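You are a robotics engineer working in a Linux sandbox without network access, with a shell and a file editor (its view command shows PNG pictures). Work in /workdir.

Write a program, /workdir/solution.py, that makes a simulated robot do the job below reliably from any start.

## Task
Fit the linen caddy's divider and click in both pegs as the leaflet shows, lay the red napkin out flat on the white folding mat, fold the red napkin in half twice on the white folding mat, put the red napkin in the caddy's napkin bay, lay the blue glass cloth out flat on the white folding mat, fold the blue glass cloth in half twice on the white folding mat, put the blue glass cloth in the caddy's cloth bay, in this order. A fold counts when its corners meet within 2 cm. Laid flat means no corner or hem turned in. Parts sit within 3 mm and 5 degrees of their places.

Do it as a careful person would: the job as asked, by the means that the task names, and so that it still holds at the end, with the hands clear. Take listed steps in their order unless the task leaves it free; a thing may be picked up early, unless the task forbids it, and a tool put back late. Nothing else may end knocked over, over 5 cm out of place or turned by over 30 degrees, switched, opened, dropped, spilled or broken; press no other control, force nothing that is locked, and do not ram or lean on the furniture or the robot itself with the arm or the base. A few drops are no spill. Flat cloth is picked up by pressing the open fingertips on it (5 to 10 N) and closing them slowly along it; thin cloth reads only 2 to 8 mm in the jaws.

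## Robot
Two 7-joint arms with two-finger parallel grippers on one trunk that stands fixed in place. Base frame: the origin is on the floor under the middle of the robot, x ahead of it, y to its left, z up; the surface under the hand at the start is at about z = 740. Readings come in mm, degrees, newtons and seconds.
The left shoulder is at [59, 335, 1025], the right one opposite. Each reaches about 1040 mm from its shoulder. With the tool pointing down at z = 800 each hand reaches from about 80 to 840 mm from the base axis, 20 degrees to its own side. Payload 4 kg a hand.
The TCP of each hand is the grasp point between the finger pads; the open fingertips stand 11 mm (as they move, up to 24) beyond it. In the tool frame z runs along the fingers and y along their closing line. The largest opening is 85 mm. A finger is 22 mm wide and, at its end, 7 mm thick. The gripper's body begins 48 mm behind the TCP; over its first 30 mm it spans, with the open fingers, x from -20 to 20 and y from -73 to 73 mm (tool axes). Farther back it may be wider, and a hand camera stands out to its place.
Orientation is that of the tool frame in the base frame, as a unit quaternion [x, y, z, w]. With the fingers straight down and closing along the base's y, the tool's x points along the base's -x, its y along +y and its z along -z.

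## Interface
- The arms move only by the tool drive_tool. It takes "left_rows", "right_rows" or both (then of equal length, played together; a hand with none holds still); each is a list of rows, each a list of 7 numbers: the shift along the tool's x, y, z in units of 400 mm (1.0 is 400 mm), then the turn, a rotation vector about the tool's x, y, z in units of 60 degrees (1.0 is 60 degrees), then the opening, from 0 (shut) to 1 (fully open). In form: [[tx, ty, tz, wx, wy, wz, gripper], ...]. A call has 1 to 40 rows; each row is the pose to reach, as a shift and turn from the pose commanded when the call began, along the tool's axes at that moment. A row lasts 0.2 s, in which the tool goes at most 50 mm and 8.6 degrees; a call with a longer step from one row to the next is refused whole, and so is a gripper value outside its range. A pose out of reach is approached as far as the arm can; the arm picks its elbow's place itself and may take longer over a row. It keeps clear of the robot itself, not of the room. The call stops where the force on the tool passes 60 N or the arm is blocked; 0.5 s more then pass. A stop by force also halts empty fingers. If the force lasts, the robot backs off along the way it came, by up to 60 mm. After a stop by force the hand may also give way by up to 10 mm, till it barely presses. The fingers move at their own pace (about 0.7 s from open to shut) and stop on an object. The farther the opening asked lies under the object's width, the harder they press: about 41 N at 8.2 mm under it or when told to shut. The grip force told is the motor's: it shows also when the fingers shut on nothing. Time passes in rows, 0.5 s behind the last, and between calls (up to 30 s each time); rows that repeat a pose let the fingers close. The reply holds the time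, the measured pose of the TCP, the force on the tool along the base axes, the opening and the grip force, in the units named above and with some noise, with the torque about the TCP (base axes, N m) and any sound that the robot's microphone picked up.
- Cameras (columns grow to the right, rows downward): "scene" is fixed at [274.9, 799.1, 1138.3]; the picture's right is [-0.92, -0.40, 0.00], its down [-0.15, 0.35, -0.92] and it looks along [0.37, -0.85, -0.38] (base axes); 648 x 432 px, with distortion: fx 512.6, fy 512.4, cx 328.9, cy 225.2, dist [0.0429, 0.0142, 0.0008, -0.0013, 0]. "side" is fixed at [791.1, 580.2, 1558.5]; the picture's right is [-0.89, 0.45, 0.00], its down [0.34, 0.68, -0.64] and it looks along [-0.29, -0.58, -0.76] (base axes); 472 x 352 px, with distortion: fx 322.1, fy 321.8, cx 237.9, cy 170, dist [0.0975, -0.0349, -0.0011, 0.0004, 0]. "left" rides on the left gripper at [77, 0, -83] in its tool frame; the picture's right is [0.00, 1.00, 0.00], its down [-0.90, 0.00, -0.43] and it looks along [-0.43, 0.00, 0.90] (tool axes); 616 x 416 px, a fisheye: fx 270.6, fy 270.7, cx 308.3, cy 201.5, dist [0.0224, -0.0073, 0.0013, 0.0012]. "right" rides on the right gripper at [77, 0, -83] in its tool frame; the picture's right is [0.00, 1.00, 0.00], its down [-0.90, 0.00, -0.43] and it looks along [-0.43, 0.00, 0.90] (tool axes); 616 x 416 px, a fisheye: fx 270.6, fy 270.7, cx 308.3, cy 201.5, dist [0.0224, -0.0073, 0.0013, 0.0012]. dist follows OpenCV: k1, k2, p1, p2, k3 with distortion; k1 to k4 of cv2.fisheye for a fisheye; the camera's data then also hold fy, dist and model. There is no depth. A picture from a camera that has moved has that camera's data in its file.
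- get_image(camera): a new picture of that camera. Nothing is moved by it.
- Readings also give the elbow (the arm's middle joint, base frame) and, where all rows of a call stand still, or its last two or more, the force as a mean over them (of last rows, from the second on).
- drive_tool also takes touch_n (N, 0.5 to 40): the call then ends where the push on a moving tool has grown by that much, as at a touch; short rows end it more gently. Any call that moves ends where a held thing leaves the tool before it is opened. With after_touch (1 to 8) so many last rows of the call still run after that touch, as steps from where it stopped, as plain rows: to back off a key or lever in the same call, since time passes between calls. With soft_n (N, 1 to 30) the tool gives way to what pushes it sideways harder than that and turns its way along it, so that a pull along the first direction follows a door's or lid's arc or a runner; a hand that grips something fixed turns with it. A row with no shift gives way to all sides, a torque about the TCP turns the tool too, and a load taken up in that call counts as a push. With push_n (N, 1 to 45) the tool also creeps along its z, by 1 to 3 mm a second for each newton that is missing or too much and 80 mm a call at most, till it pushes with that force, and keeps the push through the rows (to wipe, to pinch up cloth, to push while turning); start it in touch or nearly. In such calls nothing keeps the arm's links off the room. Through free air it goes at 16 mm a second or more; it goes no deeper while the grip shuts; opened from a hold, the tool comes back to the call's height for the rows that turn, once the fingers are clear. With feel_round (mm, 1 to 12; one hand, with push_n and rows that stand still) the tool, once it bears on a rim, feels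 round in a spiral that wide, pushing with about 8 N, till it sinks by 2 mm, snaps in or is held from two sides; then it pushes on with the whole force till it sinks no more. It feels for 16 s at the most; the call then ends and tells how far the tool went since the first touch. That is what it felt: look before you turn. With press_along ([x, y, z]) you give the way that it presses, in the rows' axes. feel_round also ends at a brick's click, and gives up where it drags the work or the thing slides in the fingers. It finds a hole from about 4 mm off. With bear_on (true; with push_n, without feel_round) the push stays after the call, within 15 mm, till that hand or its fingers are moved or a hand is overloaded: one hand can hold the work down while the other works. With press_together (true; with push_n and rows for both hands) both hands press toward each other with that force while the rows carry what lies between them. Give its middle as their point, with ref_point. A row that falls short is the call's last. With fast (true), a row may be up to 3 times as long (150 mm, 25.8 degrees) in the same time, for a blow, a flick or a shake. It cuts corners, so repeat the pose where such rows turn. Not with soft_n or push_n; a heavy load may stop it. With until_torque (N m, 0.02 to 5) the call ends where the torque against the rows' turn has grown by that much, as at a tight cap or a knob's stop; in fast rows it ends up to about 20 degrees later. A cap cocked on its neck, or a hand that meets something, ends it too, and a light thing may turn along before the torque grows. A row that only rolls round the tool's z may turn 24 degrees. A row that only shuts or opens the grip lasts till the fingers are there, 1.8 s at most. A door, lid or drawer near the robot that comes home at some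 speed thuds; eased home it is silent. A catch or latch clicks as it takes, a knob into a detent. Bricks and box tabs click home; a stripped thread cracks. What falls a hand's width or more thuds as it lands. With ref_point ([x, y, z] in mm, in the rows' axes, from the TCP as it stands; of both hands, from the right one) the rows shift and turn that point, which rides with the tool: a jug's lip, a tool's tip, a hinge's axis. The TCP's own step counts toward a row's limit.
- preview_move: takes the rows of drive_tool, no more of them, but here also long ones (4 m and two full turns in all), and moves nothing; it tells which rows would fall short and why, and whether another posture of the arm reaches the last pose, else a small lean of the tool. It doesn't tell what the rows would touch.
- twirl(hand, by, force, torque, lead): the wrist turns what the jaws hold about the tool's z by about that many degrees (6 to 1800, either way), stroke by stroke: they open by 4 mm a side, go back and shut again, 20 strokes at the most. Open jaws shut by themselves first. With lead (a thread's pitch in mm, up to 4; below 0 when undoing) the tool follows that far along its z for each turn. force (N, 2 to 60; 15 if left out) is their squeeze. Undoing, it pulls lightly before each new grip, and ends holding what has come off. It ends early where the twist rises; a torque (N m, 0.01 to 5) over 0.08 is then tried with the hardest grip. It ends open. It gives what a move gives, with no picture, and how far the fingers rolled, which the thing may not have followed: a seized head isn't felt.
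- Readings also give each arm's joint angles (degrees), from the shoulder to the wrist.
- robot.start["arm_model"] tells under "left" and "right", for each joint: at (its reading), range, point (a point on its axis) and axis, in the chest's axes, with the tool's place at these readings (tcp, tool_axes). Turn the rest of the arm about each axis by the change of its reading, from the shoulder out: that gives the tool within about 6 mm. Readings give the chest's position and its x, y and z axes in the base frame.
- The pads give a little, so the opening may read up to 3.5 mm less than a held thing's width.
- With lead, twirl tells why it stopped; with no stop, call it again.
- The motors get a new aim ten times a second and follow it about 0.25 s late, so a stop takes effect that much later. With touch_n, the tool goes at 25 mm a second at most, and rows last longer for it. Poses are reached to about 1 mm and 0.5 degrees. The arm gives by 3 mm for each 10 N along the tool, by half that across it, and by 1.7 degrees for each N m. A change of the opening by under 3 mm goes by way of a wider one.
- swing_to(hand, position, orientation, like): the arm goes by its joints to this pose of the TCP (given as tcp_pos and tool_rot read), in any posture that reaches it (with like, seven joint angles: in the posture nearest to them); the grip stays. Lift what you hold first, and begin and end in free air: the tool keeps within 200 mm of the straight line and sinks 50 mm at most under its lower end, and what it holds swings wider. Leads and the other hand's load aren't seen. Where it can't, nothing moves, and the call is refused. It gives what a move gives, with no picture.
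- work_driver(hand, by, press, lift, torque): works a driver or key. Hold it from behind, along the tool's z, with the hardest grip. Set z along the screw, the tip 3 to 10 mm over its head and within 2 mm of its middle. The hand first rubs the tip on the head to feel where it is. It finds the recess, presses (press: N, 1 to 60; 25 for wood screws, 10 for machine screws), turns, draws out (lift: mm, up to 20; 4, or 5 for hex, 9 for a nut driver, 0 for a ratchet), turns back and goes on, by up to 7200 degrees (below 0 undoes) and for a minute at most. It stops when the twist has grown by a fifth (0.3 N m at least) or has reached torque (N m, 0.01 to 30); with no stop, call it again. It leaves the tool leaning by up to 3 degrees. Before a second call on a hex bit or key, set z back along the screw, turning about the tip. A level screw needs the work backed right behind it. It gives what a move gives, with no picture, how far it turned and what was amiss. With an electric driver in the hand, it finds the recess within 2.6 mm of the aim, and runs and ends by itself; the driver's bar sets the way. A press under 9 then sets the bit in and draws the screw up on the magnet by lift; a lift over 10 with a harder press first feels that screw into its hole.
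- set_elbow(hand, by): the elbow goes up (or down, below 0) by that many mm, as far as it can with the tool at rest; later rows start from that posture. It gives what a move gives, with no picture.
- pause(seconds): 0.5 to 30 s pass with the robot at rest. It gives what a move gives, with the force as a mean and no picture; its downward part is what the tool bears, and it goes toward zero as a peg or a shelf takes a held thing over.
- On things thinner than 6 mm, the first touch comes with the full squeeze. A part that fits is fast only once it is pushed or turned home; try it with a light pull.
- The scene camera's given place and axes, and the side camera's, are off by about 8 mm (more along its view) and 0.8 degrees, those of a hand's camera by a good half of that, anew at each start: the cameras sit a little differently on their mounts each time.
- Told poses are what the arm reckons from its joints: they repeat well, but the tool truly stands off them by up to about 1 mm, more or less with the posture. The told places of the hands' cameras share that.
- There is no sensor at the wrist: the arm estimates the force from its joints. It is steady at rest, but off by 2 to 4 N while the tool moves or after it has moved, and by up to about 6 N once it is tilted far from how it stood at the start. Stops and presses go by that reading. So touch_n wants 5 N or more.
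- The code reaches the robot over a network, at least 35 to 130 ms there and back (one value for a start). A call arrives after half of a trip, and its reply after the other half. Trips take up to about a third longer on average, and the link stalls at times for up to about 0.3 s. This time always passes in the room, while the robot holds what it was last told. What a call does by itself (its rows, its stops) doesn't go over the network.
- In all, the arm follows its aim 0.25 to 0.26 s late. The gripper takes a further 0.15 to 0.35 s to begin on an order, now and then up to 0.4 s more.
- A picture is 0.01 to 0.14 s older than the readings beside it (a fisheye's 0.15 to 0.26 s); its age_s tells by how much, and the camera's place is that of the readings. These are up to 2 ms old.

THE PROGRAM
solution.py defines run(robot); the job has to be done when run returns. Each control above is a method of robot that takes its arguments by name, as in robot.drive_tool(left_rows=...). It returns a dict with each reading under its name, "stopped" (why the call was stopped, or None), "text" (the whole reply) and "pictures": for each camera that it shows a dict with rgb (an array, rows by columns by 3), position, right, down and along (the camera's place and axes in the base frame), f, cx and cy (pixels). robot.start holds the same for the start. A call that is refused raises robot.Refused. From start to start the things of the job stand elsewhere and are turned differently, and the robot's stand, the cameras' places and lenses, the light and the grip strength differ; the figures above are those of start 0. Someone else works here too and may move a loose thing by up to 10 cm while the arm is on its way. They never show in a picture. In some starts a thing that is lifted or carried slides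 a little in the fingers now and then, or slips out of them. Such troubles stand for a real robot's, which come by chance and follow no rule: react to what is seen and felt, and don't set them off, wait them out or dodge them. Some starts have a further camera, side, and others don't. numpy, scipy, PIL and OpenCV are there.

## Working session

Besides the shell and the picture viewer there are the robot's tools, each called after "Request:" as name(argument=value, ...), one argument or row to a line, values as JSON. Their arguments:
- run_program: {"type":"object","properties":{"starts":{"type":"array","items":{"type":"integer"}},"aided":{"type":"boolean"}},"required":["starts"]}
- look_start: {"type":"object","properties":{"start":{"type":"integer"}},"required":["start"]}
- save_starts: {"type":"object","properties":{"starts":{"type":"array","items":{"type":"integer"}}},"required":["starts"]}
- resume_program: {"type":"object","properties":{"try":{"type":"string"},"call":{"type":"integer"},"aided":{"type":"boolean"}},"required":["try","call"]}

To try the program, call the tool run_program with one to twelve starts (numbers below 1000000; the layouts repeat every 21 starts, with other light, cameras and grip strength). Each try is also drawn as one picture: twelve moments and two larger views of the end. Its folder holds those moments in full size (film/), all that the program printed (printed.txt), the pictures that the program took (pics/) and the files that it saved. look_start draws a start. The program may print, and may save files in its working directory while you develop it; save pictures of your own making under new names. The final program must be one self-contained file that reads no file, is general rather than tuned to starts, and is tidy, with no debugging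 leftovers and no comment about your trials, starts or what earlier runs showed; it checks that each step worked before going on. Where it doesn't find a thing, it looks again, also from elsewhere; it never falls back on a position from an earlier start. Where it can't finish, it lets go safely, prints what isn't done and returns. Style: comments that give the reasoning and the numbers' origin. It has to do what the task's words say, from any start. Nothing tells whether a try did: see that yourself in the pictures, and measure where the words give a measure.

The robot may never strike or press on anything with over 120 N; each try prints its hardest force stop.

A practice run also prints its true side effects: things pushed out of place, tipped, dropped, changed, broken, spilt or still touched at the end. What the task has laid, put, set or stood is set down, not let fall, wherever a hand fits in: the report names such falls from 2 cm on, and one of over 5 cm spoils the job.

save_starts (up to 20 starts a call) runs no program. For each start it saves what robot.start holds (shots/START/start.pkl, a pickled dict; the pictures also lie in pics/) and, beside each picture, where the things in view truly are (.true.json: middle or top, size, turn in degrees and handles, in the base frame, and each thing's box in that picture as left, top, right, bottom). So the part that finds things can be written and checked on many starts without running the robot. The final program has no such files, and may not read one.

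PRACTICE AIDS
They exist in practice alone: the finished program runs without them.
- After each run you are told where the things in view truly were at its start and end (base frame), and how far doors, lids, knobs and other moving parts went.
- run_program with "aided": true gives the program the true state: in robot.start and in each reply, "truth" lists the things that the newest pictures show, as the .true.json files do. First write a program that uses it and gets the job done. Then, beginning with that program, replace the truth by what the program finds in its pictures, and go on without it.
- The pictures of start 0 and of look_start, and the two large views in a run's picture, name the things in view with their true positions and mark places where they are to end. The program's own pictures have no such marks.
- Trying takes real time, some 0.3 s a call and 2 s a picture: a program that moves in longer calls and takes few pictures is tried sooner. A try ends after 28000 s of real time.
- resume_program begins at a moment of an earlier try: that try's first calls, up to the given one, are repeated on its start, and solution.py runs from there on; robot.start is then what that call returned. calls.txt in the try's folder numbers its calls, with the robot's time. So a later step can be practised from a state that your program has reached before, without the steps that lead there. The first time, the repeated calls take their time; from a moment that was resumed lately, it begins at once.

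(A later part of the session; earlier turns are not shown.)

Request:
run_program(
  starts=[3297,3319,3342,3364,3386,3410,3433,3455,3478,3500,3523,3545],
  aided=true,
)

```text
start 3297: the program ran to its end; ended at 207 s after 87 calls; force stops 0; side effects: glass cloth is still touched; picture: runs/076_start3297/film.png
truly, at the start (base frame, mm): caddy divider middle [737.0, -29.0, 779.0], turned -86.0 degrees; red marker peg middle [802.0, -79.0, 754.0], turned -17.0 degrees; blue marker peg middle [627.0, -157.0, 756.0], turned 151.0 degrees; red napkin middle [448.0, -328.0, 759.0], its own corners [[470.0, -340.0, 741.0], [373.0, -248.0, 741.0], [367.0, -292.0, 741.0], [442.0, -376.0, 741.0]], 25% lying open; white folding mat top [498.0, -35.0, 742.0], turned 90.0 degrees; caddy's napkin bay top [439.0, 253.0, 744.0], turned 90.0 degrees; blue glass cloth middle [591.0, -462.0, 762.0], its own corners [[521.0, -461.0, 743.0], [561.0, -524.0, 741.0], [643.0, -514.0, 741.0], [577.0, -440.0, 741.0]], 23% lying open; caddy's cloth bay top [635.0, 253.0, 744.0], turned 90.0 degrees; linen caddy middle [537.0, 266.0, 760.0], turned 0.0 degrees; parts holder middle [720.0, -30.0, 754.0], turned -86.0 degrees
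truly, at the end (base frame, mm): caddy divider middle [737.0, -29.0, 779.0], turned -86.0 degrees; red marker peg middle [802.0, -79.0, 754.0], turned -17.0 degrees; blue marker peg middle [416.0, -740.0, 750.0], turned 178.0 degrees; red napkin middle [450.0, -328.0, 759.0], its own corners [[470.0, -340.0, 741.0], [389.0, -237.0, 741.0], [367.0, -292.0, 741.0], [442.0, -376.0, 741.0]], 25% lying open; white folding mat top [498.0, -35.0, 742.0], turned 90.0 degrees; caddy's napkin bay top [439.0, 253.0, 744.0], turned 90.0 degrees; blue glass cloth middle [438.0, -75.0, 755.0], its own corners [[493.0, 48.0, 763.0], [439.0, -183.0, 854.0], [352.0, -205.0, 746.0], [349.0, 76.0, 743.0]], 51% lying open; caddy's cloth bay top [635.0, 253.0, 744.0], turned 90.0 degrees; linen caddy middle [537.0, 266.0, 760.0], turned 0.0 degrees; parts holder middle [720.0, -30.0, 754.0], turned -86.0 degrees
truly, parts that move: brown mailer right inner wall turns from 90 (shut) to 0 (open) degrees: 0 at the start, 0 to 0 on the way, 0 at the end; brown mailer right wall top turns from 90 (shut) to 0 (open) degrees: 0 at the start, 0 to 0 on the way, 0 at the end; brown mailer right outer wall turns from 90 (shut) to 0 (open) degrees: -0 at the start, -0 to -0 on the way, -0 at the end; brown mailer right back ear turns from 90 (shut) to 0 (open) degrees: 0 at the start, 0 to 0 on the way, 0 at the end; brown mailer right front ear turns from 90 (shut) to 0 (open) degrees: -0 at the start, -0 to -0 on the way, -0 at the end

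start 3319: the program ran to its end; ended at 345 s after 150 calls; force stops 0; side effects: none; picture: runs/076_start3319/film.png
truly, at the start (base frame, mm): caddy divider middle [625.0, -135.0, 779.0], turned -90.0 degrees; red marker peg middle [500.0, -258.0, 756.0], turned -87.0 degrees; blue marker peg middle [430.0, -168.0, 756.0], turned 79.0 degrees; red napkin middle [348.0, -428.0, 759.0], its own corners [[370.0, -440.0, 741.0], [272.0, -348.0, 741.0], [267.0, -392.0, 741.0], [342.0, -477.0, 741.0]], 25% lying open; white folding mat top [397.0, -135.0, 742.0], turned 90.0 degrees; caddy's napkin bay top [339.0, 153.0, 744.0], turned 90.0 degrees; blue glass cloth middle [491.0, -562.0, 762.0], its own corners [[421.0, -561.0, 743.0], [460.0, -624.0, 741.0], [542.0, -614.0, 741.0], [477.0, -540.0, 741.0]], 23% lying open; caddy's cloth bay top [535.0, 153.0, 744.0], turned 90.0 degrees; linen caddy middle [437.0, 165.0, 760.0], turned 0.0 degrees; parts holder middle [608.0, -135.0, 754.0], turned -90.0 degrees; leaflet middle [778.0, -21.0, 873.0], turned -98.0 degrees
truly, at the end (base frame, mm): caddy divider middle [625.0, -135.0, 779.0], turned -90.0 degrees; red marker peg middle [305.0, -700.0, 750.0], turned -147.0 degrees; blue marker peg middle [354.0, -771.0, 750.0], turned 30.0 degrees; red napkin middle [412.0, -177.0, 744.0], its own corners [[272.0, -330.0, 744.0], [281.0, -58.0, 742.0], [544.0, -22.0, 743.0], [519.0, -264.0, 756.0]], 90% lying open; white folding mat top [397.0, -135.0, 742.0], turned 90.0 degrees; caddy's napkin bay top [339.0, 153.0, 744.0], turned 90.0 degrees; blue glass cloth middle [491.0, -562.0, 762.0], its own corners [[421.0, -561.0, 743.0], [460.0, -624.0, 741.0], [542.0, -614.0, 741.0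], [477.0, -540.0, 741.0]], 23% lying open; caddy's cloth bay top [535.0, 153.0, 744.0], turned 90.0 degrees; test strip case middle [464.0, 445.0, 748.0], turned 5.0 degrees; brown mailer right inner wall middle [362.0, 552.0, 741.0], turned to 0.0 degrees (shut 90.0, open 0.0); brown mailer right back ear middle [449.0, 641.0, 741.0], turned to 0.0 degrees (shut 90.0, open 0.0); brown mailer right wall top middle [362.0, 589.0, 741.0], turned to 0.0 degrees (shut 90.0, open 0.0); brown mailer right lid wing middle [537.0, 647.0, 741.0], turned to 0.0 degrees (shut 90.0, open 0.0); brown mailer right outer wall middle [362.0, 627.0, 741.0], turned to -0.0 degrees (shut 90.0, open 0.0); descaler carton middle [339.0, 440.0, 749.0], turned -4.0 degrees; brown mailer right front ear middle [275.0, 641.0, 741.0], turned to -0.0 degrees (shut 90.0, open 0.0)
truly, parts that move: brown mailer right inner wall turns from 90 (shut) to 0 (open) degrees: 0 at the start, 0 to 0 on the way, 0 at the end; brown mailer right back ear turns from 90 (shut) to 0 (open) degrees: 0 at the start, 0 to 0 on the way, 0 at the end; brown mailer right wall top turns from 90 (shut) to 0 (open) degrees: 0 at the start, 0 to 0 on the way, 0 at the end; brown mailer right lid wing turns from 90 (shut) to 0 (open) degrees: 0 at the start, 0 to 0 on the way, 0 at the end; brown mailer right outer wall turns from 90 (shut) to 0 (open) degrees: -0 at the start, -0 to -0 on the way, -0 at the end; brown mailer right front ear turns from 90 (shut) to 0 (open) degrees: -0 at the start, -0 to -0 on the way, -0 at the end

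start 3342: the program ran to its end; ended at 498 s after 237 calls; force stops 0; side effects: none; picture: runs/076_start3342/film.png
truly, at the start (base frame, mm): caddy divider middle [685.0, -76.0, 779.0], turned -94.0 degrees; red marker peg middle [747.0, -62.0, 754.0], turned 161.0 degrees; blue marker peg middle [669.0, 115.0, 754.0], turned 66.0 degrees; red napkin middle [398.0, -328.0, 759.0], its own corners [[420.0, -340.0, 741.0], [323.0, -248.0, 741.0], [317.0, -292.0, 741.0], [392.0, -376.0, 741.0]], 25% lying open; white folding mat top [448.0, -35.0, 742.0], turned 90.0 degrees; caddy's napkin bay top [389.0, 253.0, 744.0], turned 90.0 degrees; blue glass cloth middle [541.0, -462.0, 762.0], its own corners [[471.0, -461.0, 743.0], [511.0, -524.0, 741.0], [593.0, -514.0, 741.0], [527.0, -440.0, 741.0]], 23% lying open; caddy's cloth bay top [585.0, 253.0, 744.0], turned 90.0 degrees; linen caddy middle [487.0, 266.0, 760.0], turned 0.0 degrees; parts holder middle [668.0, -74.0, 754.0], turned -94.0 degrees
truly, at the end (base frame, mm): caddy divider middle [685.0, -76.0, 779.0], turned -94.0 degrees; red marker peg middle [747.0, -62.0, 754.0], turned 161.0 degrees; blue marker peg middle [669.0, 115.0, 754.0], turned 66.0 degrees; red napkin middle [398.0, -328.0, 759.0], its own corners [[420.0, -340.0, 741.0], [322.0, -249.0, 741.0], [316.0, -292.0, 741.0], [392.0, -376.0, 741.0]], 26% lying open; white folding mat top [448.0, -35.0, 742.0], turned 90.0 degrees; caddy's napkin bay top [389.0, 253.0, 744.0], turned 90.0 degrees; blue glass cloth middle [567.0, 281.0, 756.0], its own corners [[507.0, 195.0, 756.0], [511.0, 254.0, 745.0], [498.0, 270.0, 748.0], [600.0, 341.0, 766.0]], 24% lying open; caddy's cloth bay top [585.0,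 253.0, 744.0], turned 90.0 degrees; linen caddy middle [487.0, 266.0, 760.0], turned 0.0 degrees; test strip case middle [514.0, 545.0, 748.0], turned 5.0 degrees; descaler carton middle [389.0, 540.0, 749.0], turned -4.0 degrees
truly, parts that move: brown mailer right inner wall turns from 90 (shut) to 0 (open) degrees: 0 at the start, 0 to 0 on the way, 0 at the end; brown mailer right wall top turns from 90 (shut) to 0 (open) degrees: 0 at the start, 0 to 0 on the way, 0 at the end; brown mailer right outer wall turns from 90 (shut) to 0 (open) degrees: -0 at the start, -0 to -0 on the way, -0 at the end; brown mailer right back ear turns from 90 (shut) to 0 (open) degrees: 0 at the start, 0 to 0 on the way, 0 at the end; brown mailer right lid wing turns from 90 (shut) to 0 (open) degrees: 0 at the start, 0 to 0 on the way, 0 at the end; brown mailer right front ear turns from 90 (shut) to 0 (open) degrees: -0 at the start, -0 to -0 on the way, -0 at the end

start 3364: the program ran to its end; ended at 554 s after 245 calls; force stops 0; side effects: none; picture: runs/076_start3364/film.png
truly, at the start (base frame, mm): caddy divider middle [725.0, -135.0, 779.0], turned -90.0 degrees; red marker peg middle [611.0, -268.0, 756.0], turned 0.0 degrees; blue marker peg middle [779.0, 4.0, 754.0], turned -92.0 degrees; red napkin middle [448.0, -428.0, 759.0], its own corners [[470.0, -440.0, 741.0], [372.0, -348.0, 741.0], [367.0, -392.0, 741.0], [442.0, -477.0, 741.0]], 25% lying open; white folding mat top [497.0, -135.0, 742.0], turned 90.0 degrees; caddy's napkin bay top [439.0, 153.0, 744.0], turned 90.0 degrees; blue glass cloth middle [591.0, -562.0, 762.0], its own corners [[521.0, -561.0, 743.0], [560.0, -624.0, 741.0], [642.0, -614.0, 741.0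], [577.0, -540.0, 741.0]], 23% lying open; caddy's cloth bay top [635.0, 153.0, 744.0], turned 90.0 degrees; brown mailer right inner wall middle [462.0, 552.0, 741.0], turned to 0.0 degrees (shut 90.0, open 0.0); descaler carton middle [439.0, 440.0, 749.0], turned -4.0 degrees; test strip case middle [564.0, 445.0, 748.0], turned 5.0 degrees; brown mailer right wall top middle [462.0, 589.0, 741.0], turned to 0.0 degrees (shut 90.0, open 0.0); brown mailer right outer wall middle [462.0, 627.0, 741.0], turned to -0.0 degrees (shut 90.0, open 0.0); brown mailer right back ear middle [549.0, 641.0, 741.0], turned to 0.0 degrees (shut 90.0, open 0.0); brown mailer right front ear middle [375.0, 641.0, 741.0], turned to -0.0 degrees (shut 90.0, open 0.0); brown mailer right lid wing middle [637.0, 647.0, 741.0], turned to 0.0 degrees (shut 90.0, open 0.0)
truly, at the end (base frame, mm): caddy divider middle [725.0, -135.0, 779.0], turned -90.0 degrees; red marker peg middle [652.0, -173.0, 752.0], turned 151.0 degrees; blue marker peg middle [779.0, 4.0, 754.0], turned -92.0 degrees; red napkin middle [436.0, 167.0, 749.0], its own corners [[346.0, 109.0, 745.0], [360.0, 111.0, 748.0], [362.0, 108.0, 749.0], [369.0, 102.0, 758.0]], 26% lying open; white folding mat top [497.0, -135.0, 742.0], turned 90.0 degrees; caddy's napkin bay top [439.0, 153.0, 744.0], turned 90.0 degrees; blue glass cloth middle [591.0, -562.0, 762.0], its own corners [[521.0, -561.0, 743.0], [560.0, -624.0, 741.0], [642.0, -614.0, 741.0], [577.0, -540.0, 741.0]], 23% lying open; caddy's cloth bay top [635.0, 153.0, 744.0], turned 90.0 degrees; linen caddy middle [537.0, 165.0, 760.0], turned 0.0 degrees; descaler carton middle [439.0, 440.0, 749.0], turned -4.0 degrees; test strip case middle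 [564.0, 445.0, 748.0], turned 5.0 degrees
truly, parts that move: brown mailer right inner wall turns from 90 (shut) to 0 (open) degrees: 0 at the start, 0 to 0 on the way, 0 at the end; brown mailer right wall top turns from 90 (shut) to 0 (open) degrees: 0 at the start, 0 to 0 on the way, 0 at the end; brown mailer right outer wall turns from 90 (shut) to 0 (open) degrees: -0 at the start, -0 to -0 on the way, -0 at the end; brown mailer right back ear turns from 90 (shut) to 0 (open) degrees: 0 at the start, 0 to 0 on the way, 0 at the end; brown mailer right front ear turns from 90 (shut) to 0 (open) degrees: -0 at the start, -0 to -0 on the way, -0 at the end; brown mailer right lid wing turns from 90 (shut) to 0 (open) degrees: 0 at the start, 0 to 0 on the way, 0 at the end; brown mailer front wall turns from 90 (shut) to 0 (open) degrees: 0 at the start, 0 to 0 on the way, 0 at the end; brown mailer left front ear turns from 90 (shut) to 0 (open) degrees: -0 at the start, -0 to -0 on the way, -0 at the end

start 3386: the program ran to its end; ended at 381 s after 165 calls; force stops 0; side effects: none; picture: runs/076_start3386/film.png
truly, at the start (base frame, mm): caddy divider middle [771.0, -146.0, 779.0], turned -90.0 degrees; red marker peg middle [860.0, -223.0, 754.0], turned 11.0 degrees; blue marker peg middle [665.0, -257.0, 756.0], turned -57.0 degrees; red napkin middle [498.0, -478.0, 759.0], its own corners [[520.0, -490.0, 741.0], [423.0, -398.0, 741.0], [417.0, -442.0, 741.0], [492.0, -526.0, 741.0]], 25% lying open; white folding mat top [548.0, -185.0, 742.0], turned 90.0 degrees; caddy's napkin bay top [489.0, 103.0, 744.0], turned 90.0 degrees; blue glass cloth middle [641.0, -612.0, 762.0], its own corners [[571.0, -611.0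, 743.0], [611.0, -674.0, 741.0], [693.0, -664.0, 741.0], [627.0, -590.0, 741.0]], 23% lying open; caddy's cloth bay top [685.0, 103.0, 744.0], turned 90.0 degrees; linen caddy middle [587.0, 116.0, 760.0], turned 0.0 degrees
truly, at the end (base frame, mm): caddy divider middle [771.0, -146.0, 779.0], turned -90.0 degrees; red marker peg middle [860.0, -223.0, 754.0], turned 11.0 degrees; blue marker peg middle [463.0, -718.0, 750.0], turned -52.0 degrees; red napkin middle [499.0, -477.0, 757.0], its own corners [[520.0, -490.0, 741.0], [421.0, -401.0, 741.0], [414.0, -443.0, 741.0], [492.0, -526.0, 741.0]], 26% lying open; white folding mat top [548.0, -185.0, 742.0], turned 90.0 degrees; caddy's napkin bay top [489.0, 103.0, 744.0], turned 90.0 degrees; blue glass cloth middle [543.0, -191.0, 743.0], its own corners [[684.0, -355.0, 747.0], [409.0, -345.0, 755.0], [410.0, -35.0, 743.0], [681.0, -51.0, 743.0]], 100% lying open; caddy's cloth bay top [685.0, 103.0, 744.0], turned 90.0 degrees; brown mailer right wall top middle [512.0, 539.0, 741.0], turned to 0.0 degrees (shut 90.0, open 0.0); brown mailer right inner wall middle [512.0, 502.0, 741.0], turned to 0.0 degrees (shut 90.0, open 0.0); brown mailer right outer wall middle [512.0, 577.0, 741.0], turned to -0.0 degrees (shut 90.0, open 0.0); brown mailer right front ear middle [425.0, 591.0, 741.0], turned to -0.0 degrees (shut 90.0, open 0.0); descaler carton middle [489.0, 390.0, 749.0], turned -4.0 degrees; brown mailer right back ear middle [599.0, 591.0, 741.0], turned to 0.0 degrees (shut 90.0, open 0.0); brown mailer middle [512.0, 710.0, 741.0], turned -90.0 degrees; brown mailer front wall middle [423.0, 710.0, 741.0], turned to 0.0 degrees (shut 90.0, open 0.0)
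truly, parts that move: brown mailer right inner wall turns from 90 (shut) to 0 (open) degrees: 0 at the start, 0 to 0 on the way, 0 at the end; brown mailer right wall top turns from 90 (shut) to 0 (open) degrees: 0 at the start, 0 to 0 on the way, 0 at the end; brown mailer right outer wall turns from 90 (shut) to 0 (open) degrees: -0 at the start, -0 to -0 on the way, -0 at the end; brown mailer right front ear turns from 90 (shut) to 0 (open) degrees: -0 at the start, -0 to -0 on the way, -0 at the end; brown mailer right back ear turns from 90 (shut) to 0 (open) degrees: 0 at the start, 0 to 0 on the way, 0 at the end; brown mailer front wall turns from 90 (shut) to 0 (open) degrees: 0 at the start, 0 to 0 on the way, 0 at the end

start 3410: the program ran to its end; ended at 460 s after 209 calls; force stops 0; side effects: none; picture: runs/076_start3410/film.png
truly, at the start (base frame, mm): caddy divider middle [718.0, -96.0, 779.0], turned -89.0 degrees; red marker peg middle [721.0, -231.0, 754.0], turned 170.0 degrees; blue marker peg middle [798.0, -93.0, 754.0], turned -102.0 degrees; red napkin middle [448.0, -378.0, 759.0], its own corners [[470.0, -390.0, 741.0], [373.0, -298.0, 741.0], [367.0, -342.0, 741.0], [442.0, -426.0, 741.0]], 25% lying open; white folding mat top [498.0, -85.0, 742.0], turned 90.0 degrees; caddy's napkin bay top [439.0, 203.0, 744.0], turned 90.0 degrees; blue glass cloth middle [591.0, -512.0, 762.0], its own corners [[521.0, -511.0, 743.0], [561.0, -574.0, 741.0], [643.0, -564.0, 741.0], [577.0, -490.0, 741.0]], 23% lying open; caddy's cloth bay top [635.0, 203.0, 744.0], turned 90.0 degrees; linen caddy middle [537.0, 216.0, 760.0], turned 0.0 degrees; parts holder middle [701.0, -97.0, 754.0], turned -89.0 degrees
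truly, at the end (base frame, mm): caddy divider middle [718.0, -96.0, 779.0], turned -89.0 degrees; red marker peg middle [721.0, -231.0, 754.0], turned 170.0 degrees; blue marker peg middle [798.0, -93.0, 754.0], turned -102.0 degrees; red napkin middle [449.0, 220.0, 749.0], its own corners [[545.0, 184.0, 749.0], [528.0, 170.0, 758.0], [526.0, 161.0, 746.0], [535.0, 168.0, 745.0]], 26% lying open; white folding mat top [498.0, -85.0, 742.0], turned 90.0 degrees; caddy's napkin bay top [439.0, 203.0, 744.0], turned 90.0 degrees; blue glass cloth middle [591.0, -512.0, 762.0], its own corners [[521.0, -511.0, 743.0], [561.0, -574.0, 741.0], [643.0, -564.0, 741.0], [577.0, -490.0, 741.0]], 23% lying open; caddy's cloth bay top [635.0, 203.0, 744.0], turned 90.0 degrees; linen caddy middle [537.0, 216.0, 760.0], turned 0.0 degrees; descaler carton middle [439.0, 490.0, 749.0], turned -4.0 degrees; test strip case middle [564.0, 495.0, 748.0], turned 5.0 degrees
truly, parts that move: brown mailer right inner wall turns from 90 (shut) to 0 (open) degrees: 0 at the start, 0 to 0 on the way, 0 at the end; brown mailer right wall top turns from 90 (shut) to 0 (open) degrees: 0 at the start, 0 to 0 on the way, 0 at the end; brown mailer right outer wall turns from 90 (shut) to 0 (open) degrees: -0 at the start, -0 to -0 on the way, -0 at the end; brown mailer right back ear turns from 90 (shut) to 0 (open) degrees: 0 at the start, 0 to 0 on the way, 0 at the end; brown mailer right front ear turns from 90 (shut) to 0 (open) degrees: -0 at the start, -0 to -0 on the way, -0 at the end; brown mailer right lid wing turns from 90 (shut) to 0 (open) degrees: 0 at the start, 0 to 0 on the way, 0 at the end; brown mailer back wall turns from 90 (shut) to 0 (open) degrees: -0 at the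 start, -0 to -0 on the way, -0 at the end

start 3433: the program ran to its end; ended at 474 s after 208 calls; force stops 0; side effects: none; picture: runs/076_start3433/film.png
truly, at the start (base frame, mm): caddy divider middle [820.0, -142.0, 779.0], turned -88.0 degrees; red marker peg middle [867.0, -1.0, 754.0], turned -16.0 degrees; blue marker peg middle [627.0, -163.0, 756.0], turned 10.0 degrees; red napkin middle [548.0, -378.0, 759.0], its own corners [[570.0, -390.0, 741.0], [473.0, -298.0, 741.0], [467.0, -342.0, 741.0], [542.0, -426.0, 741.0]], 25% lying open; white folding mat top [598.0, -85.0, 742.0], turned 90.0 degrees; caddy's napkin bay top [539.0, 203.0, 744.0], turned 90.0 degrees; blue glass cloth middle [691.0, -511.0, 762.0], its own corners [[621.0, -511.0, 743.0], [661.0, -574.0, 741.0], [743.0, -564.0, 741.0], [677.0, -490.0, 741.0]], 23% lying open; caddy's cloth bay top [735.0, 203.0, 744.0], turned 90.0 degrees; linen caddy middle [637.0, 216.0, 760.0], turned 0.0 degrees
truly, at the end (base frame, mm): caddy divider middle [820.0, -142.0, 779.0], turned -88.0 degrees; red marker peg middle [867.0, -1.0, 754.0], turned -16.0 degrees; blue marker peg middle [517.0, -651.0, 754.0], turned 1.0 degrees; red napkin middle [548.0, -378.0, 759.0], its own corners [[570.0, -390.0, 741.0], [472.0, -298.0, 741.0], [467.0, -342.0, 741.0], [542.0, -426.0, 741.0]], 25% lying open; white folding mat top [598.0, -85.0, 742.0], turned 90.0 degrees; caddy's napkin bay top [539.0, 203.0, 744.0], turned 90.0 degrees; blue glass cloth middle [730.0, 228.0, 751.0], its own corners [[637.0, 173.0, 748.0], [639.0, 171.0, 747.0], [662.0, 160.0, 748.0], [686.0, 158.0, 754.0]], 27% lying open; caddy's cloth bay top [735.0, 203.0, 744.0], turned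 90.0 degrees; linen caddy middle [637.0, 216.0, 760.0], turned 0.0 degrees; test strip case middle [664.0, 495.0, 748.0], turned 5.0 degrees; descaler carton middle [539.0, 490.0, 749.0], turned -4.0 degrees
truly, parts that move: brown mailer right inner wall turns from 90 (shut) to 0 (open) degrees: 0 at the start, 0 to 0 on the way, 0 at the end; brown mailer right wall top turns from 90 (shut) to 0 (open) degrees: 0 at the start, 0 to 0 on the way, 0 at the end; brown mailer right front ear turns from 90 (shut) to 0 (open) degrees: -0 at the start, -0 to -0 on the way, -0 at the end; brown mailer right outer wall turns from 90 (shut) to 0 (open) degrees: -0 at the start, -0 to -0 on the way, -0 at the end; brown mailer right back ear turns from 90 (shut) to 0 (open) degrees: 0 at the start, 0 to 0 on the way, 0 at the end; brown mailer front wall turns from 90 (shut) to 0 (open) degrees: 0 at the start, 0 to 0 on the way, 0 at the end; brown mailer back wall turns from 90 (shut) to 0 (open) degrees: -0 at the start, -0 to -0 on the way, -0 at the end; brown mailer right lid wing turns from 90 (shut) to 0 (open) degrees: 0 at the start, 0 to 0 on the way, 0 at the end

start 3455: the program ran to its end; ended at 349 s after 149 calls; force stops 0; side effects: none; picture: runs/076_start3455/film.png
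truly, at the start (base frame, mm): caddy divider middle [825.0, -35.0, 779.0], turned -90.0 degrees; red marker peg middle [662.0, -164.0, 756.0], turned -58.0 degrees; blue marker peg middle [897.0, 54.0, 754.0], turned -162.0 degrees; red napkin middle [548.0, -328.0, 759.0], its own corners [[570.0, -340.0, 741.0], [473.0, -248.0, 741.0], [467.0, -292.0, 741.0], [542.0, -376.0, 741.0]], 25% lying open; white folding mat top [598.0, -35.0, 742.0], turned 90.0 degrees; caddy's napkin bay top [539.0, 253.0, 744.0], turned 90.0 degrees; blue glass cloth middle [691.0, -461.0, 762.0], its own corners [[621.0, -461.0, 743.0], [661.0, -524.0, 741.0], [743.0, -514.0, 741.0], [677.0, -440.0, 741.0]], 23% lying open; caddy's cloth bay top [735.0, 253.0, 744.0], turned 90.0 degrees; linen caddy middle [637.0, 266.0, 760.0], turned 0.0 degrees
truly, at the end (base frame, mm): caddy divider middle [825.0, -35.0, 779.0], turned -90.0 degrees; red marker peg middle [509.0, -801.0, 750.0], turned -21.0 degrees; blue marker peg middle [897.0, 54.0, 754.0], turned -162.0 degrees; red napkin middle [486.0, -65.0, 747.0], its own corners [[452.0, -196.0, 744.0], [448.0, 97.0, 743.0], [455.0, 44.0, 744.0], [425.0, -228.0, 747.0]], 52% lying open; white folding mat top [598.0, -35.0, 742.0], turned 90.0 degrees; caddy's napkin bay top [539.0, 253.0, 744.0], turned 90.0 degrees; blue glass cloth middle [691.0, -461.0, 762.0], its own corners [[621.0, -461.0, 743.0], [661.0, -524.0, 741.0], [743.0, -514.0, 741.0], [677.0, -440.0, 741.0]], 23% lying open; caddy's cloth bay top [735.0, 253.0, 744.0], turned 90.0 degrees; descaler carton middle [539.0, 540.0, 749.0], turned -4.0 degrees; brown mailer right inner wall middle [562.0, 652.0, 741.0], turned to 0.0 degrees (shut 90.0, open 0.0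); brown mailer right wall top middle [562.0, 689.0, 741.0], turned to 0.0 degrees (shut 90.0, open 0.0); test strip case middle [664.0, 545.0, 748.0], turned 5.0 degrees; brown mailer right front ear middle [475.0, 741.0, 741.0], turned to -0.0 degrees (shut 90.0, open 0.0); brown mailer right outer wall middle [562.0, 727.0, 741.0], turned to -0.0 degrees (shut 90.0, open 0.0); brown mailer right back ear middle [649.0, 741.0, 741.0], turned to 0.0 degrees (shut 90.0, open 0.0); linen caddy middle [637.0, 266.0, 760.0], turned 0.0 degrees
truly, parts that move: brown mailer right inner wall turns from 90 (shut) to 0 (open) degrees: 0 at the start, 0 to 0 on the way, 0 at the end; brown mailer right wall top turns from 90 (shut) to 0 (open) degrees: 0 at the start, 0 to 0 on the way, 0 at the end; brown mailer right front ear turns from 90 (shut) to 0 (open) degrees: -0 at the start, -0 to -0 on the way, -0 at the end; brown mailer right outer wall turns from 90 (shut) to 0 (open) degrees: -0 at the start, -0 to -0 on the way, -0 at the end; brown mailer right back ear turns from 90 (shut) to 0 (open) degrees: 0 at the start, 0 to 0 on the way, 0 at the end

start 3478: the program ran to its end; ended at 328 s after 152 calls; force stops 0; side effects: none; picture: runs/076_start3478/film.png
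truly, at the start (base frame, mm): caddy divider middle [687.0, -114.0, 779.0], turned -94.0 degrees; red marker peg middle [701.0, -278.0, 754.0], turned -161.0 degrees; blue marker peg middle [740.0, -220.0, 754.0], turned 172.0 degrees; red napkin middle [398.0, -428.0, 759.0], its own corners [[420.0, -440.0, 741.0], [322.0, -348.0, 741.0], [317.0, -392.0, 741.0], [392.0, -477.0, 741.0]], 25% lying open; white folding mat top [447.0, -135.0, 742.0], turned 90.0 degrees; caddy's napkin bay top [389.0, 153.0, 744.0], turned 90.0 degrees; blue glass cloth middle [541.0, -562.0, 762.0], its own corners [[471.0, -561.0, 743.0], [510.0, -624.0, 741.0], [592.0, -614.0, 741.0], [527.0, -540.0, 741.0]], 23% lying open; caddy's cloth bay top [585.0, 153.0, 744.0], turned 90.0 degrees; test strip case middle [514.0, 445.0, 748.0], turned 5.0 degrees; descaler carton middle [389.0, 440.0, 749.0], turned -4.0 degrees; brown mailer right inner wall middle [412.0, 552.0, 741.0], turned to 0.0 degrees (shut 90.0, open 0.0); brown mailer right wall top middle [412.0, 589.0, 741.0], turned to 0.0 degrees (shut 90.0, open 0.0); brown mailer right back ear middle [499.0, 641.0, 741.0], turned to 0.0 degrees (shut 90.0, open 0.0); brown mailer right outer wall middle [412.0, 627.0, 741.0], turned to -0.0 degrees (shut 90.0, open 0.0); brown mailer right lid wing middle [587.0, 647.0, 741.0], turned to 0.0 degrees (shut 90.0, open 0.0); brown mailer right front ear middle [325.0, 641.0, 741.0], turned to -0.0 degrees (shut 90.0, open 0.0)
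truly, at the end (base frame, mm): caddy divider middle [687.0, -114.0, 779.0], turned -94.0 degrees; red marker peg middle [701.0, -278.0, 754.0], turned -161.0 degrees; blue marker peg middle [740.0, -220.0, 754.0], turned 172.0 degrees; red napkin middle [398.0, -428.0, 759.0], its own corners [[420.0, -440.0, 741.0], [321.0, -349.0, 741.0], [317.0, -392.0, 741.0], [392.0, -477.0, 741.0]], 26% lying open; white folding mat top [447.0, -135.0, 742.0], turned 90.0 degrees; caddy's napkin bay top [389.0, 153.0, 744.0], turned 90.0 degrees; blue glass cloth middle [509.0, -174.0, 749.0], its own corners [[486.0, -130.0, 743.0], [487.0, 16.0, 743.0], [501.0, -158.0, 743.0], [541.0, -357.0, 741.0]], 65% lying open; caddy's cloth bay top [585.0, 153.0, 744.0], turned 90.0 degrees; brown mailer right inner wall middle [412.0, 552.0, 741.0], turned to 0.0 degrees (shut 90.0, open 0.0); test strip case middle [514.0, 445.0, 748.0], turned 5.0 degrees; brown mailer right wall top middle [412.0, 589.0, 741.0], turned to 0.0 degrees (shut 90.0, open 0.0); descaler carton middle [389.0, 440.0, 749.0], turned -4.0 degrees; brown mailer right outer wall middle [412.0, 627.0, 741.0], turned to -0.0 degrees (shut 90.0, open 0.0); brown mailer right back ear middle [499.0, 641.0, 741.0], turned to 0.0 degrees (shut 90.0, open 0.0); brown mailer right lid wing middle [587.0, 647.0, 741.0], turned to 0.0 degrees (shut 90.0, open 0.0); brown mailer back wall middle [501.0, 760.0, 741.0], turned to -0.0 degrees (shut 90.0, open 0.0)
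truly, parts that move: brown mailer right inner wall turns from 90 (shut) to 0 (open) degrees: 0 at the start, 0 to 0 on the way, 0 at the end; brown mailer right wall top turns from 90 (shut) to 0 (open) degrees: 0 at the start, 0 to 0 on the way, 0 at the end; brown mailer right back ear turns from 90 (shut) to 0 (open) degrees: 0 at the start, 0 to 0 on the way, 0 at the end; brown mailer right outer wall turns from 90 (shut) to 0 (open) degrees: -0 at the start, -0 to -0 on the way, -0 at the end; brown mailer right lid wing turns from 90 (shut) to 0 (open) degrees: 0 at the start, 0 to 0 on the way, 0 at the end; brown mailer right front ear turns from 90 (shut) to 0 (open) degrees: -0 at the start, -0 to -0 on the way, -0 at the end; brown mailer back wall turns from 90 (shut) to 0 (open) degrees: -0 at the start, -0 to -0 on the way, -0 at the end

start 3500: the program ran to its end; ended at 422 s after 189 calls; force stops 0; side effects: none; picture: runs/076_start3500/film.png
truly, at the start (base frame, mm): caddy divider middle [784.0, 15.0, 779.0], turned -98.0 degrees; red marker peg middle [648.0, -79.0, 756.0], turned -107.0 degrees; blue marker peg middle [809.0, -179.0, 754.0], turned 153.0 degrees; red napkin middle [498.0, -328.0, 759.0], its own corners [[520.0, -340.0, 741.0], [423.0, -248.0, 741.0], [417.0, -292.0, 741.0], [492.0, -376.0, 741.0]], 25% lying open; white folding mat top [548.0, -35.0, 742.0], turned 90.0 degrees; caddy's napkin bay top [489.0, 253.0, 744.0], turned 90.0 degrees; blue glass cloth middle [641.0, -462.0, 762.0], its own corners [[571.0, -461.0, 743.0], [611.0, -524.0, 741.0], [693.0, -514.0, 741.0], [627.0, -440.0, 741.0]], 23% lying open; caddy's cloth bay top [685.0, 253.0, 744.0], turned 90.0 degrees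; linen caddy middle [587.0, 266.0, 760.0], turned 0.0 degrees; parts holder middle [767.0, 17.0, 754.0], turned -98.0 degrees
truly, at the end (base frame, mm): caddy divider middle [784.0, 15.0, 779.0], turned -98.0 degrees; red marker peg middle [466.0, -731.0, 750.0], turned -19.0 degrees; blue marker peg middle [809.0, -179.0, 754.0], turned 153.0 degrees; red napkin middle [479.0, -36.0, 744.0], its own corners [[422.0, 108.0, 745.0], [412.0, -182.0, 748.0], [407.0, -183.0, 748.0], [426.0, 94.0, 744.0]], 51% lying open; white folding mat top [548.0, -35.0, 742.0], turned 90.0 degrees; caddy's napkin bay top [489.0, 253.0, 744.0], turned 90.0 degrees; blue glass cloth middle [641.0, -462.0, 762.0], its own corners [[571.0, -461.0, 743.0], [611.0, -524.0, 741.0], [693.0, -514.0, 741.0], [627.0, -440.0, 741.0]], 23% lying open; caddy's cloth bay top [685.0, 253.0, 744.0], turned 90.0 degrees; descaler carton middle [489.0, 540.0, 749.0], turned -4.0 degrees; brown mailer right inner wall middle [512.0, 652.0, 741.0], turned to 0.0 degrees (shut 90.0, open 0.0); test strip case middle [614.0, 545.0, 748.0], turned 5.0 degrees; brown mailer right wall top middle [512.0, 689.0, 741.0], turned to 0.0 degrees (shut 90.0, open 0.0); brown mailer right outer wall middle [512.0, 727.0, 741.0], turned to -0.0 degrees (shut 90.0, open 0.0); brown mailer right front ear middle [425.0, 741.0, 741.0], turned to -0.0 degrees (shut 90.0, open 0.0); brown mailer right back ear middle [599.0, 741.0, 741.0], turned to 0.0 degrees (shut 90.0, open 0.0); linen caddy middle [587.0, 266.0, 760.0], turned 0.0 degrees
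truly, parts that move: brown mailer right inner wall turns from 90 (shut) to 0 (open) degrees: 0 at the start, 0 to 0 on the way, 0 at the end; brown mailer right wall top turns from 90 (shut) to 0 (open) degrees: 0 at the start, 0 to 0 on the way, 0 at the end; brown mailer right outer wall turns from 90 (shut) to 0 (open) degrees: -0 at the start, -0 to -0 on the way, -0 at the end; brown mailer right front ear turns from 90 (shut) to 0 (open) degrees: -0 at the start, -0 to -0 on the way, -0 at the end; brown mailer right back ear turns from 90 (shut) to 0 (open) degrees: 0 at the start, 0 to 0 on the way, 0 at the end; brown mailer right lid wing turns from 90 (shut) to 0 (open) degrees: 0 at the start, 0 to 0 on the way, 0 at the end

start 3523: the program ran to its end; ended at 327 s after 162 calls; force stops 0; side effects: none; picture: runs/076_start3523/film.png
truly, at the start (base frame, mm): caddy divider middle [674.0, 15.0, 779.0], turned -90.0 degrees; red marker peg middle [752.0, -23.0, 754.0], turned -85.0 degrees; blue marker peg middle [514.0, -17.0, 756.0], turned -7.0 degrees; red napkin middle [398.0, -278.0, 759.0], its own corners [[420.0, -290.0, 741.0], [323.0, -198.0, 741.0], [317.0, -242.0, 741.0], [392.0, -326.0, 741.0]], 25% lying open; white folding mat top [447.0, 15.0, 742.0], turned 90.0 degrees; caddy's napkin bay top [389.0, 303.0, 744.0], turned 90.0 degrees; blue glass cloth middle [541.0, -412.0, 762.0], its own corners [[471.0, -411.0, 743.0], [511.0, -474.0, 741.0], [593.0, -464.0, 741.0], [527.0, -390.0, 741.0]], 23% lying open; caddy's cloth bay top [585.0, 303.0, 744.0], turned 90.0 degrees; linen caddy middle [487.0, 316.0, 760.0], turned 0.0 degrees; parts holder middle [657.0, 15.0, 754.0], turned -90.0 degrees
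truly, at the end (base frame, mm): caddy divider middle [674.0, 15.0, 779.0], turned -90.0 degrees; red marker peg middle [752.0, -23.0, 754.0], turned -85.0 degrees; blue marker peg middle [364.0, -714.0, 750.0], turned 29.0 degrees; red napkin middle [491.0, -119.0, 750.0], its own corners [[477.0, -108.0, 747.0], [379.0, -233.0, 742.0], [363.0, -34.0, 746.0], [485.0, -84.0, 748.0]], 42% lying open; white folding mat top [447.0, 15.0, 742.0], turned 90.0 degrees; caddy's napkin bay top [389.0, 303.0, 744.0], turned 90.0 degrees; blue glass cloth middle [484.0, -53.0, 744.0], its own corners [[350.0, -214.0, 742.0], [579.0, -130.0, 743.0], [604.0, 105.0, 743.0], [339.0, 86.0, 743.0]], 93% lying open; caddy's cloth bay top [585.0, 303.0, 744.0], turned 90.0 degrees; test strip case middle [514.0, 595.0, 748.0], turned 5.0 degrees; descaler carton middle [389.0, 590.0, 749.0], turned -4.0 degrees; brown mailer right inner wall middle [412.0, 702.0, 741.0], turned to 0.0 degrees (shut 90.0, open 0.0); linen caddy middle [487.0, 316.0, 760.0], turned 0.0 degrees; brown mailer right wall top middle [412.0, 739.0, 741.0], turned to 0.0 degrees (shut 90.0, open 0.0); brown mailer right outer wall middle [412.0, 777.0, 741.0], turned to -0.0 degrees (shut 90.0, open 0.0); brown mailer right back ear middle [499.0, 791.0, 741.0], turned to 0.0 degrees (shut 90.0, open 0.0); brown mailer right lid wing middle [587.0, 798.0, 741.0], turned to 0.0 degrees (shut 90.0, open 0.0)
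truly, parts that move: brown mailer right inner wall turns from 90 (shut) to 0 (open) degrees: 0 at the start, 0 to 0 on the way, 0 at the end; brown mailer right wall top turns from 90 (shut) to 0 (open) degrees: 0 at the start, 0 to 0 on the way, 0 at the end; brown mailer right outer wall turns from 90 (shut) to 0 (open) degrees: -0 at the start, -0 to -0 on the way, -0 at the end; brown mailer right back ear turns from 90 (shut) to 0 (open) degrees: 0 at the start, 0 to 0 on the way, 0 at the end; brown mailer right lid wing turns from 90 (shut) to 0 (open) degrees: 0 at the start, 0 to 0 on the way, 0 at the end

start 3545: the program ran to its end; ended at 488 s after 222 calls; force stops 0; side effects: table napkin is still touched; picture: runs/076_start3545/film.png
truly, at the start (base frame, mm): caddy divider middle [777.0, -136.0, 779.0], turned -93.0 degrees; red marker peg middle [601.0, -160.0, 756.0], turned 90.0 degrees; blue marker peg middle [607.0, -221.0, 756.0], turned -49.0 degrees; red napkin middle [498.0, -428.0, 759.0], its own corners [[520.0, -440.0, 741.0], [423.0, -348.0, 741.0], [417.0, -392.0, 741.0], [492.0, -476.0, 741.0]], 25% lying open; white folding mat top [548.0, -135.0, 742.0], turned 90.0 degrees; caddy's napkin bay top [489.0, 153.0, 744.0], turned 90.0 degrees; blue glass cloth middle [641.0, -562.0, 762.0], its own corners [[571.0, -561.0, 743.0], [611.0, -624.0, 741.0], [693.0, -614.0, 741.0], [627.0, -540.0, 741.0]], 23% lying open; caddy's cloth bay top [685.0, 153.0, 744.0], turned 90.0 degrees; linen caddy middle [587.0, 166.0, 760.0], turned 0.0 degrees; parts holder middle [760.0, -135.0, 754.0], turned -93.0 degrees
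truly, at the end (base frame, mm): caddy divider middle [777.0, -136.0, 779.0], turned -93.0 degrees; red marker peg middle [474.0, -748.0, 750.0], turned 11.0 degrees; blue marker peg middle [429.0, -672.0, 750.0], turned -78.0 degrees; red napkin middle [483.0, -143.0, 751.0], its own corners [[413.0, -294.0, 756.0], [420.0, -288.0, 743.0], [458.0, -50.0, 794.0], [435.0, -71.0, 807.0]], 43% lying open; white folding mat top [548.0, -135.0, 742.0], turned 90.0 degrees; caddy's napkin bay top [489.0, 153.0, 744.0], turned 90.0 degrees; blue glass cloth middle [641.0, -562.0, 762.0], its own corners [[571.0, -561.0, 743.0], [611.0, -624.0, 741.0], [693.0, -614.0, 741.0], [627.0, -540.0, 741.0]], 23% lying open; caddy's cloth bay top [685.0, 153.0, 744.0], turned 90.0 degrees; linen caddy middle [587.0, 166.0, 760.0], turned 0.0 degrees; parts holder middle [760.0, -135.0, 754.0], turned -93.0 degrees; leaflet middle [949.0, -73.0, 873.0], turned -100.0 degrees
truly, parts that move: brown mailer right inner wall turns from 90 (shut) to 0 (open) degrees: 0 at the start, 0 to 0 on the way, 0 at the end; brown mailer right wall top turns from 90 (shut) to 0 (open) degrees: 0 at the start, 0 to 0 on the way, 0 at the end; brown mailer right outer wall turns from 90 (shut) to 0 (open) degrees: -0 at the start, -0 to -0 on the way, -0 at the end; brown mailer right front ear turns from 90 (shut) to 0 (open) degrees: -0 at the start, -0 to -0 on the way, -0 at the end; brown mailer right back ear turns from 90 (shut) to 0 (open) degrees: 0 at the start, 0 to 0 on the way, 0 at the end; brown mailer front wall turns from 90 (shut) to 0 (open) degrees: 0 at the start, 0 to 0 on the way, 0 at the end
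```

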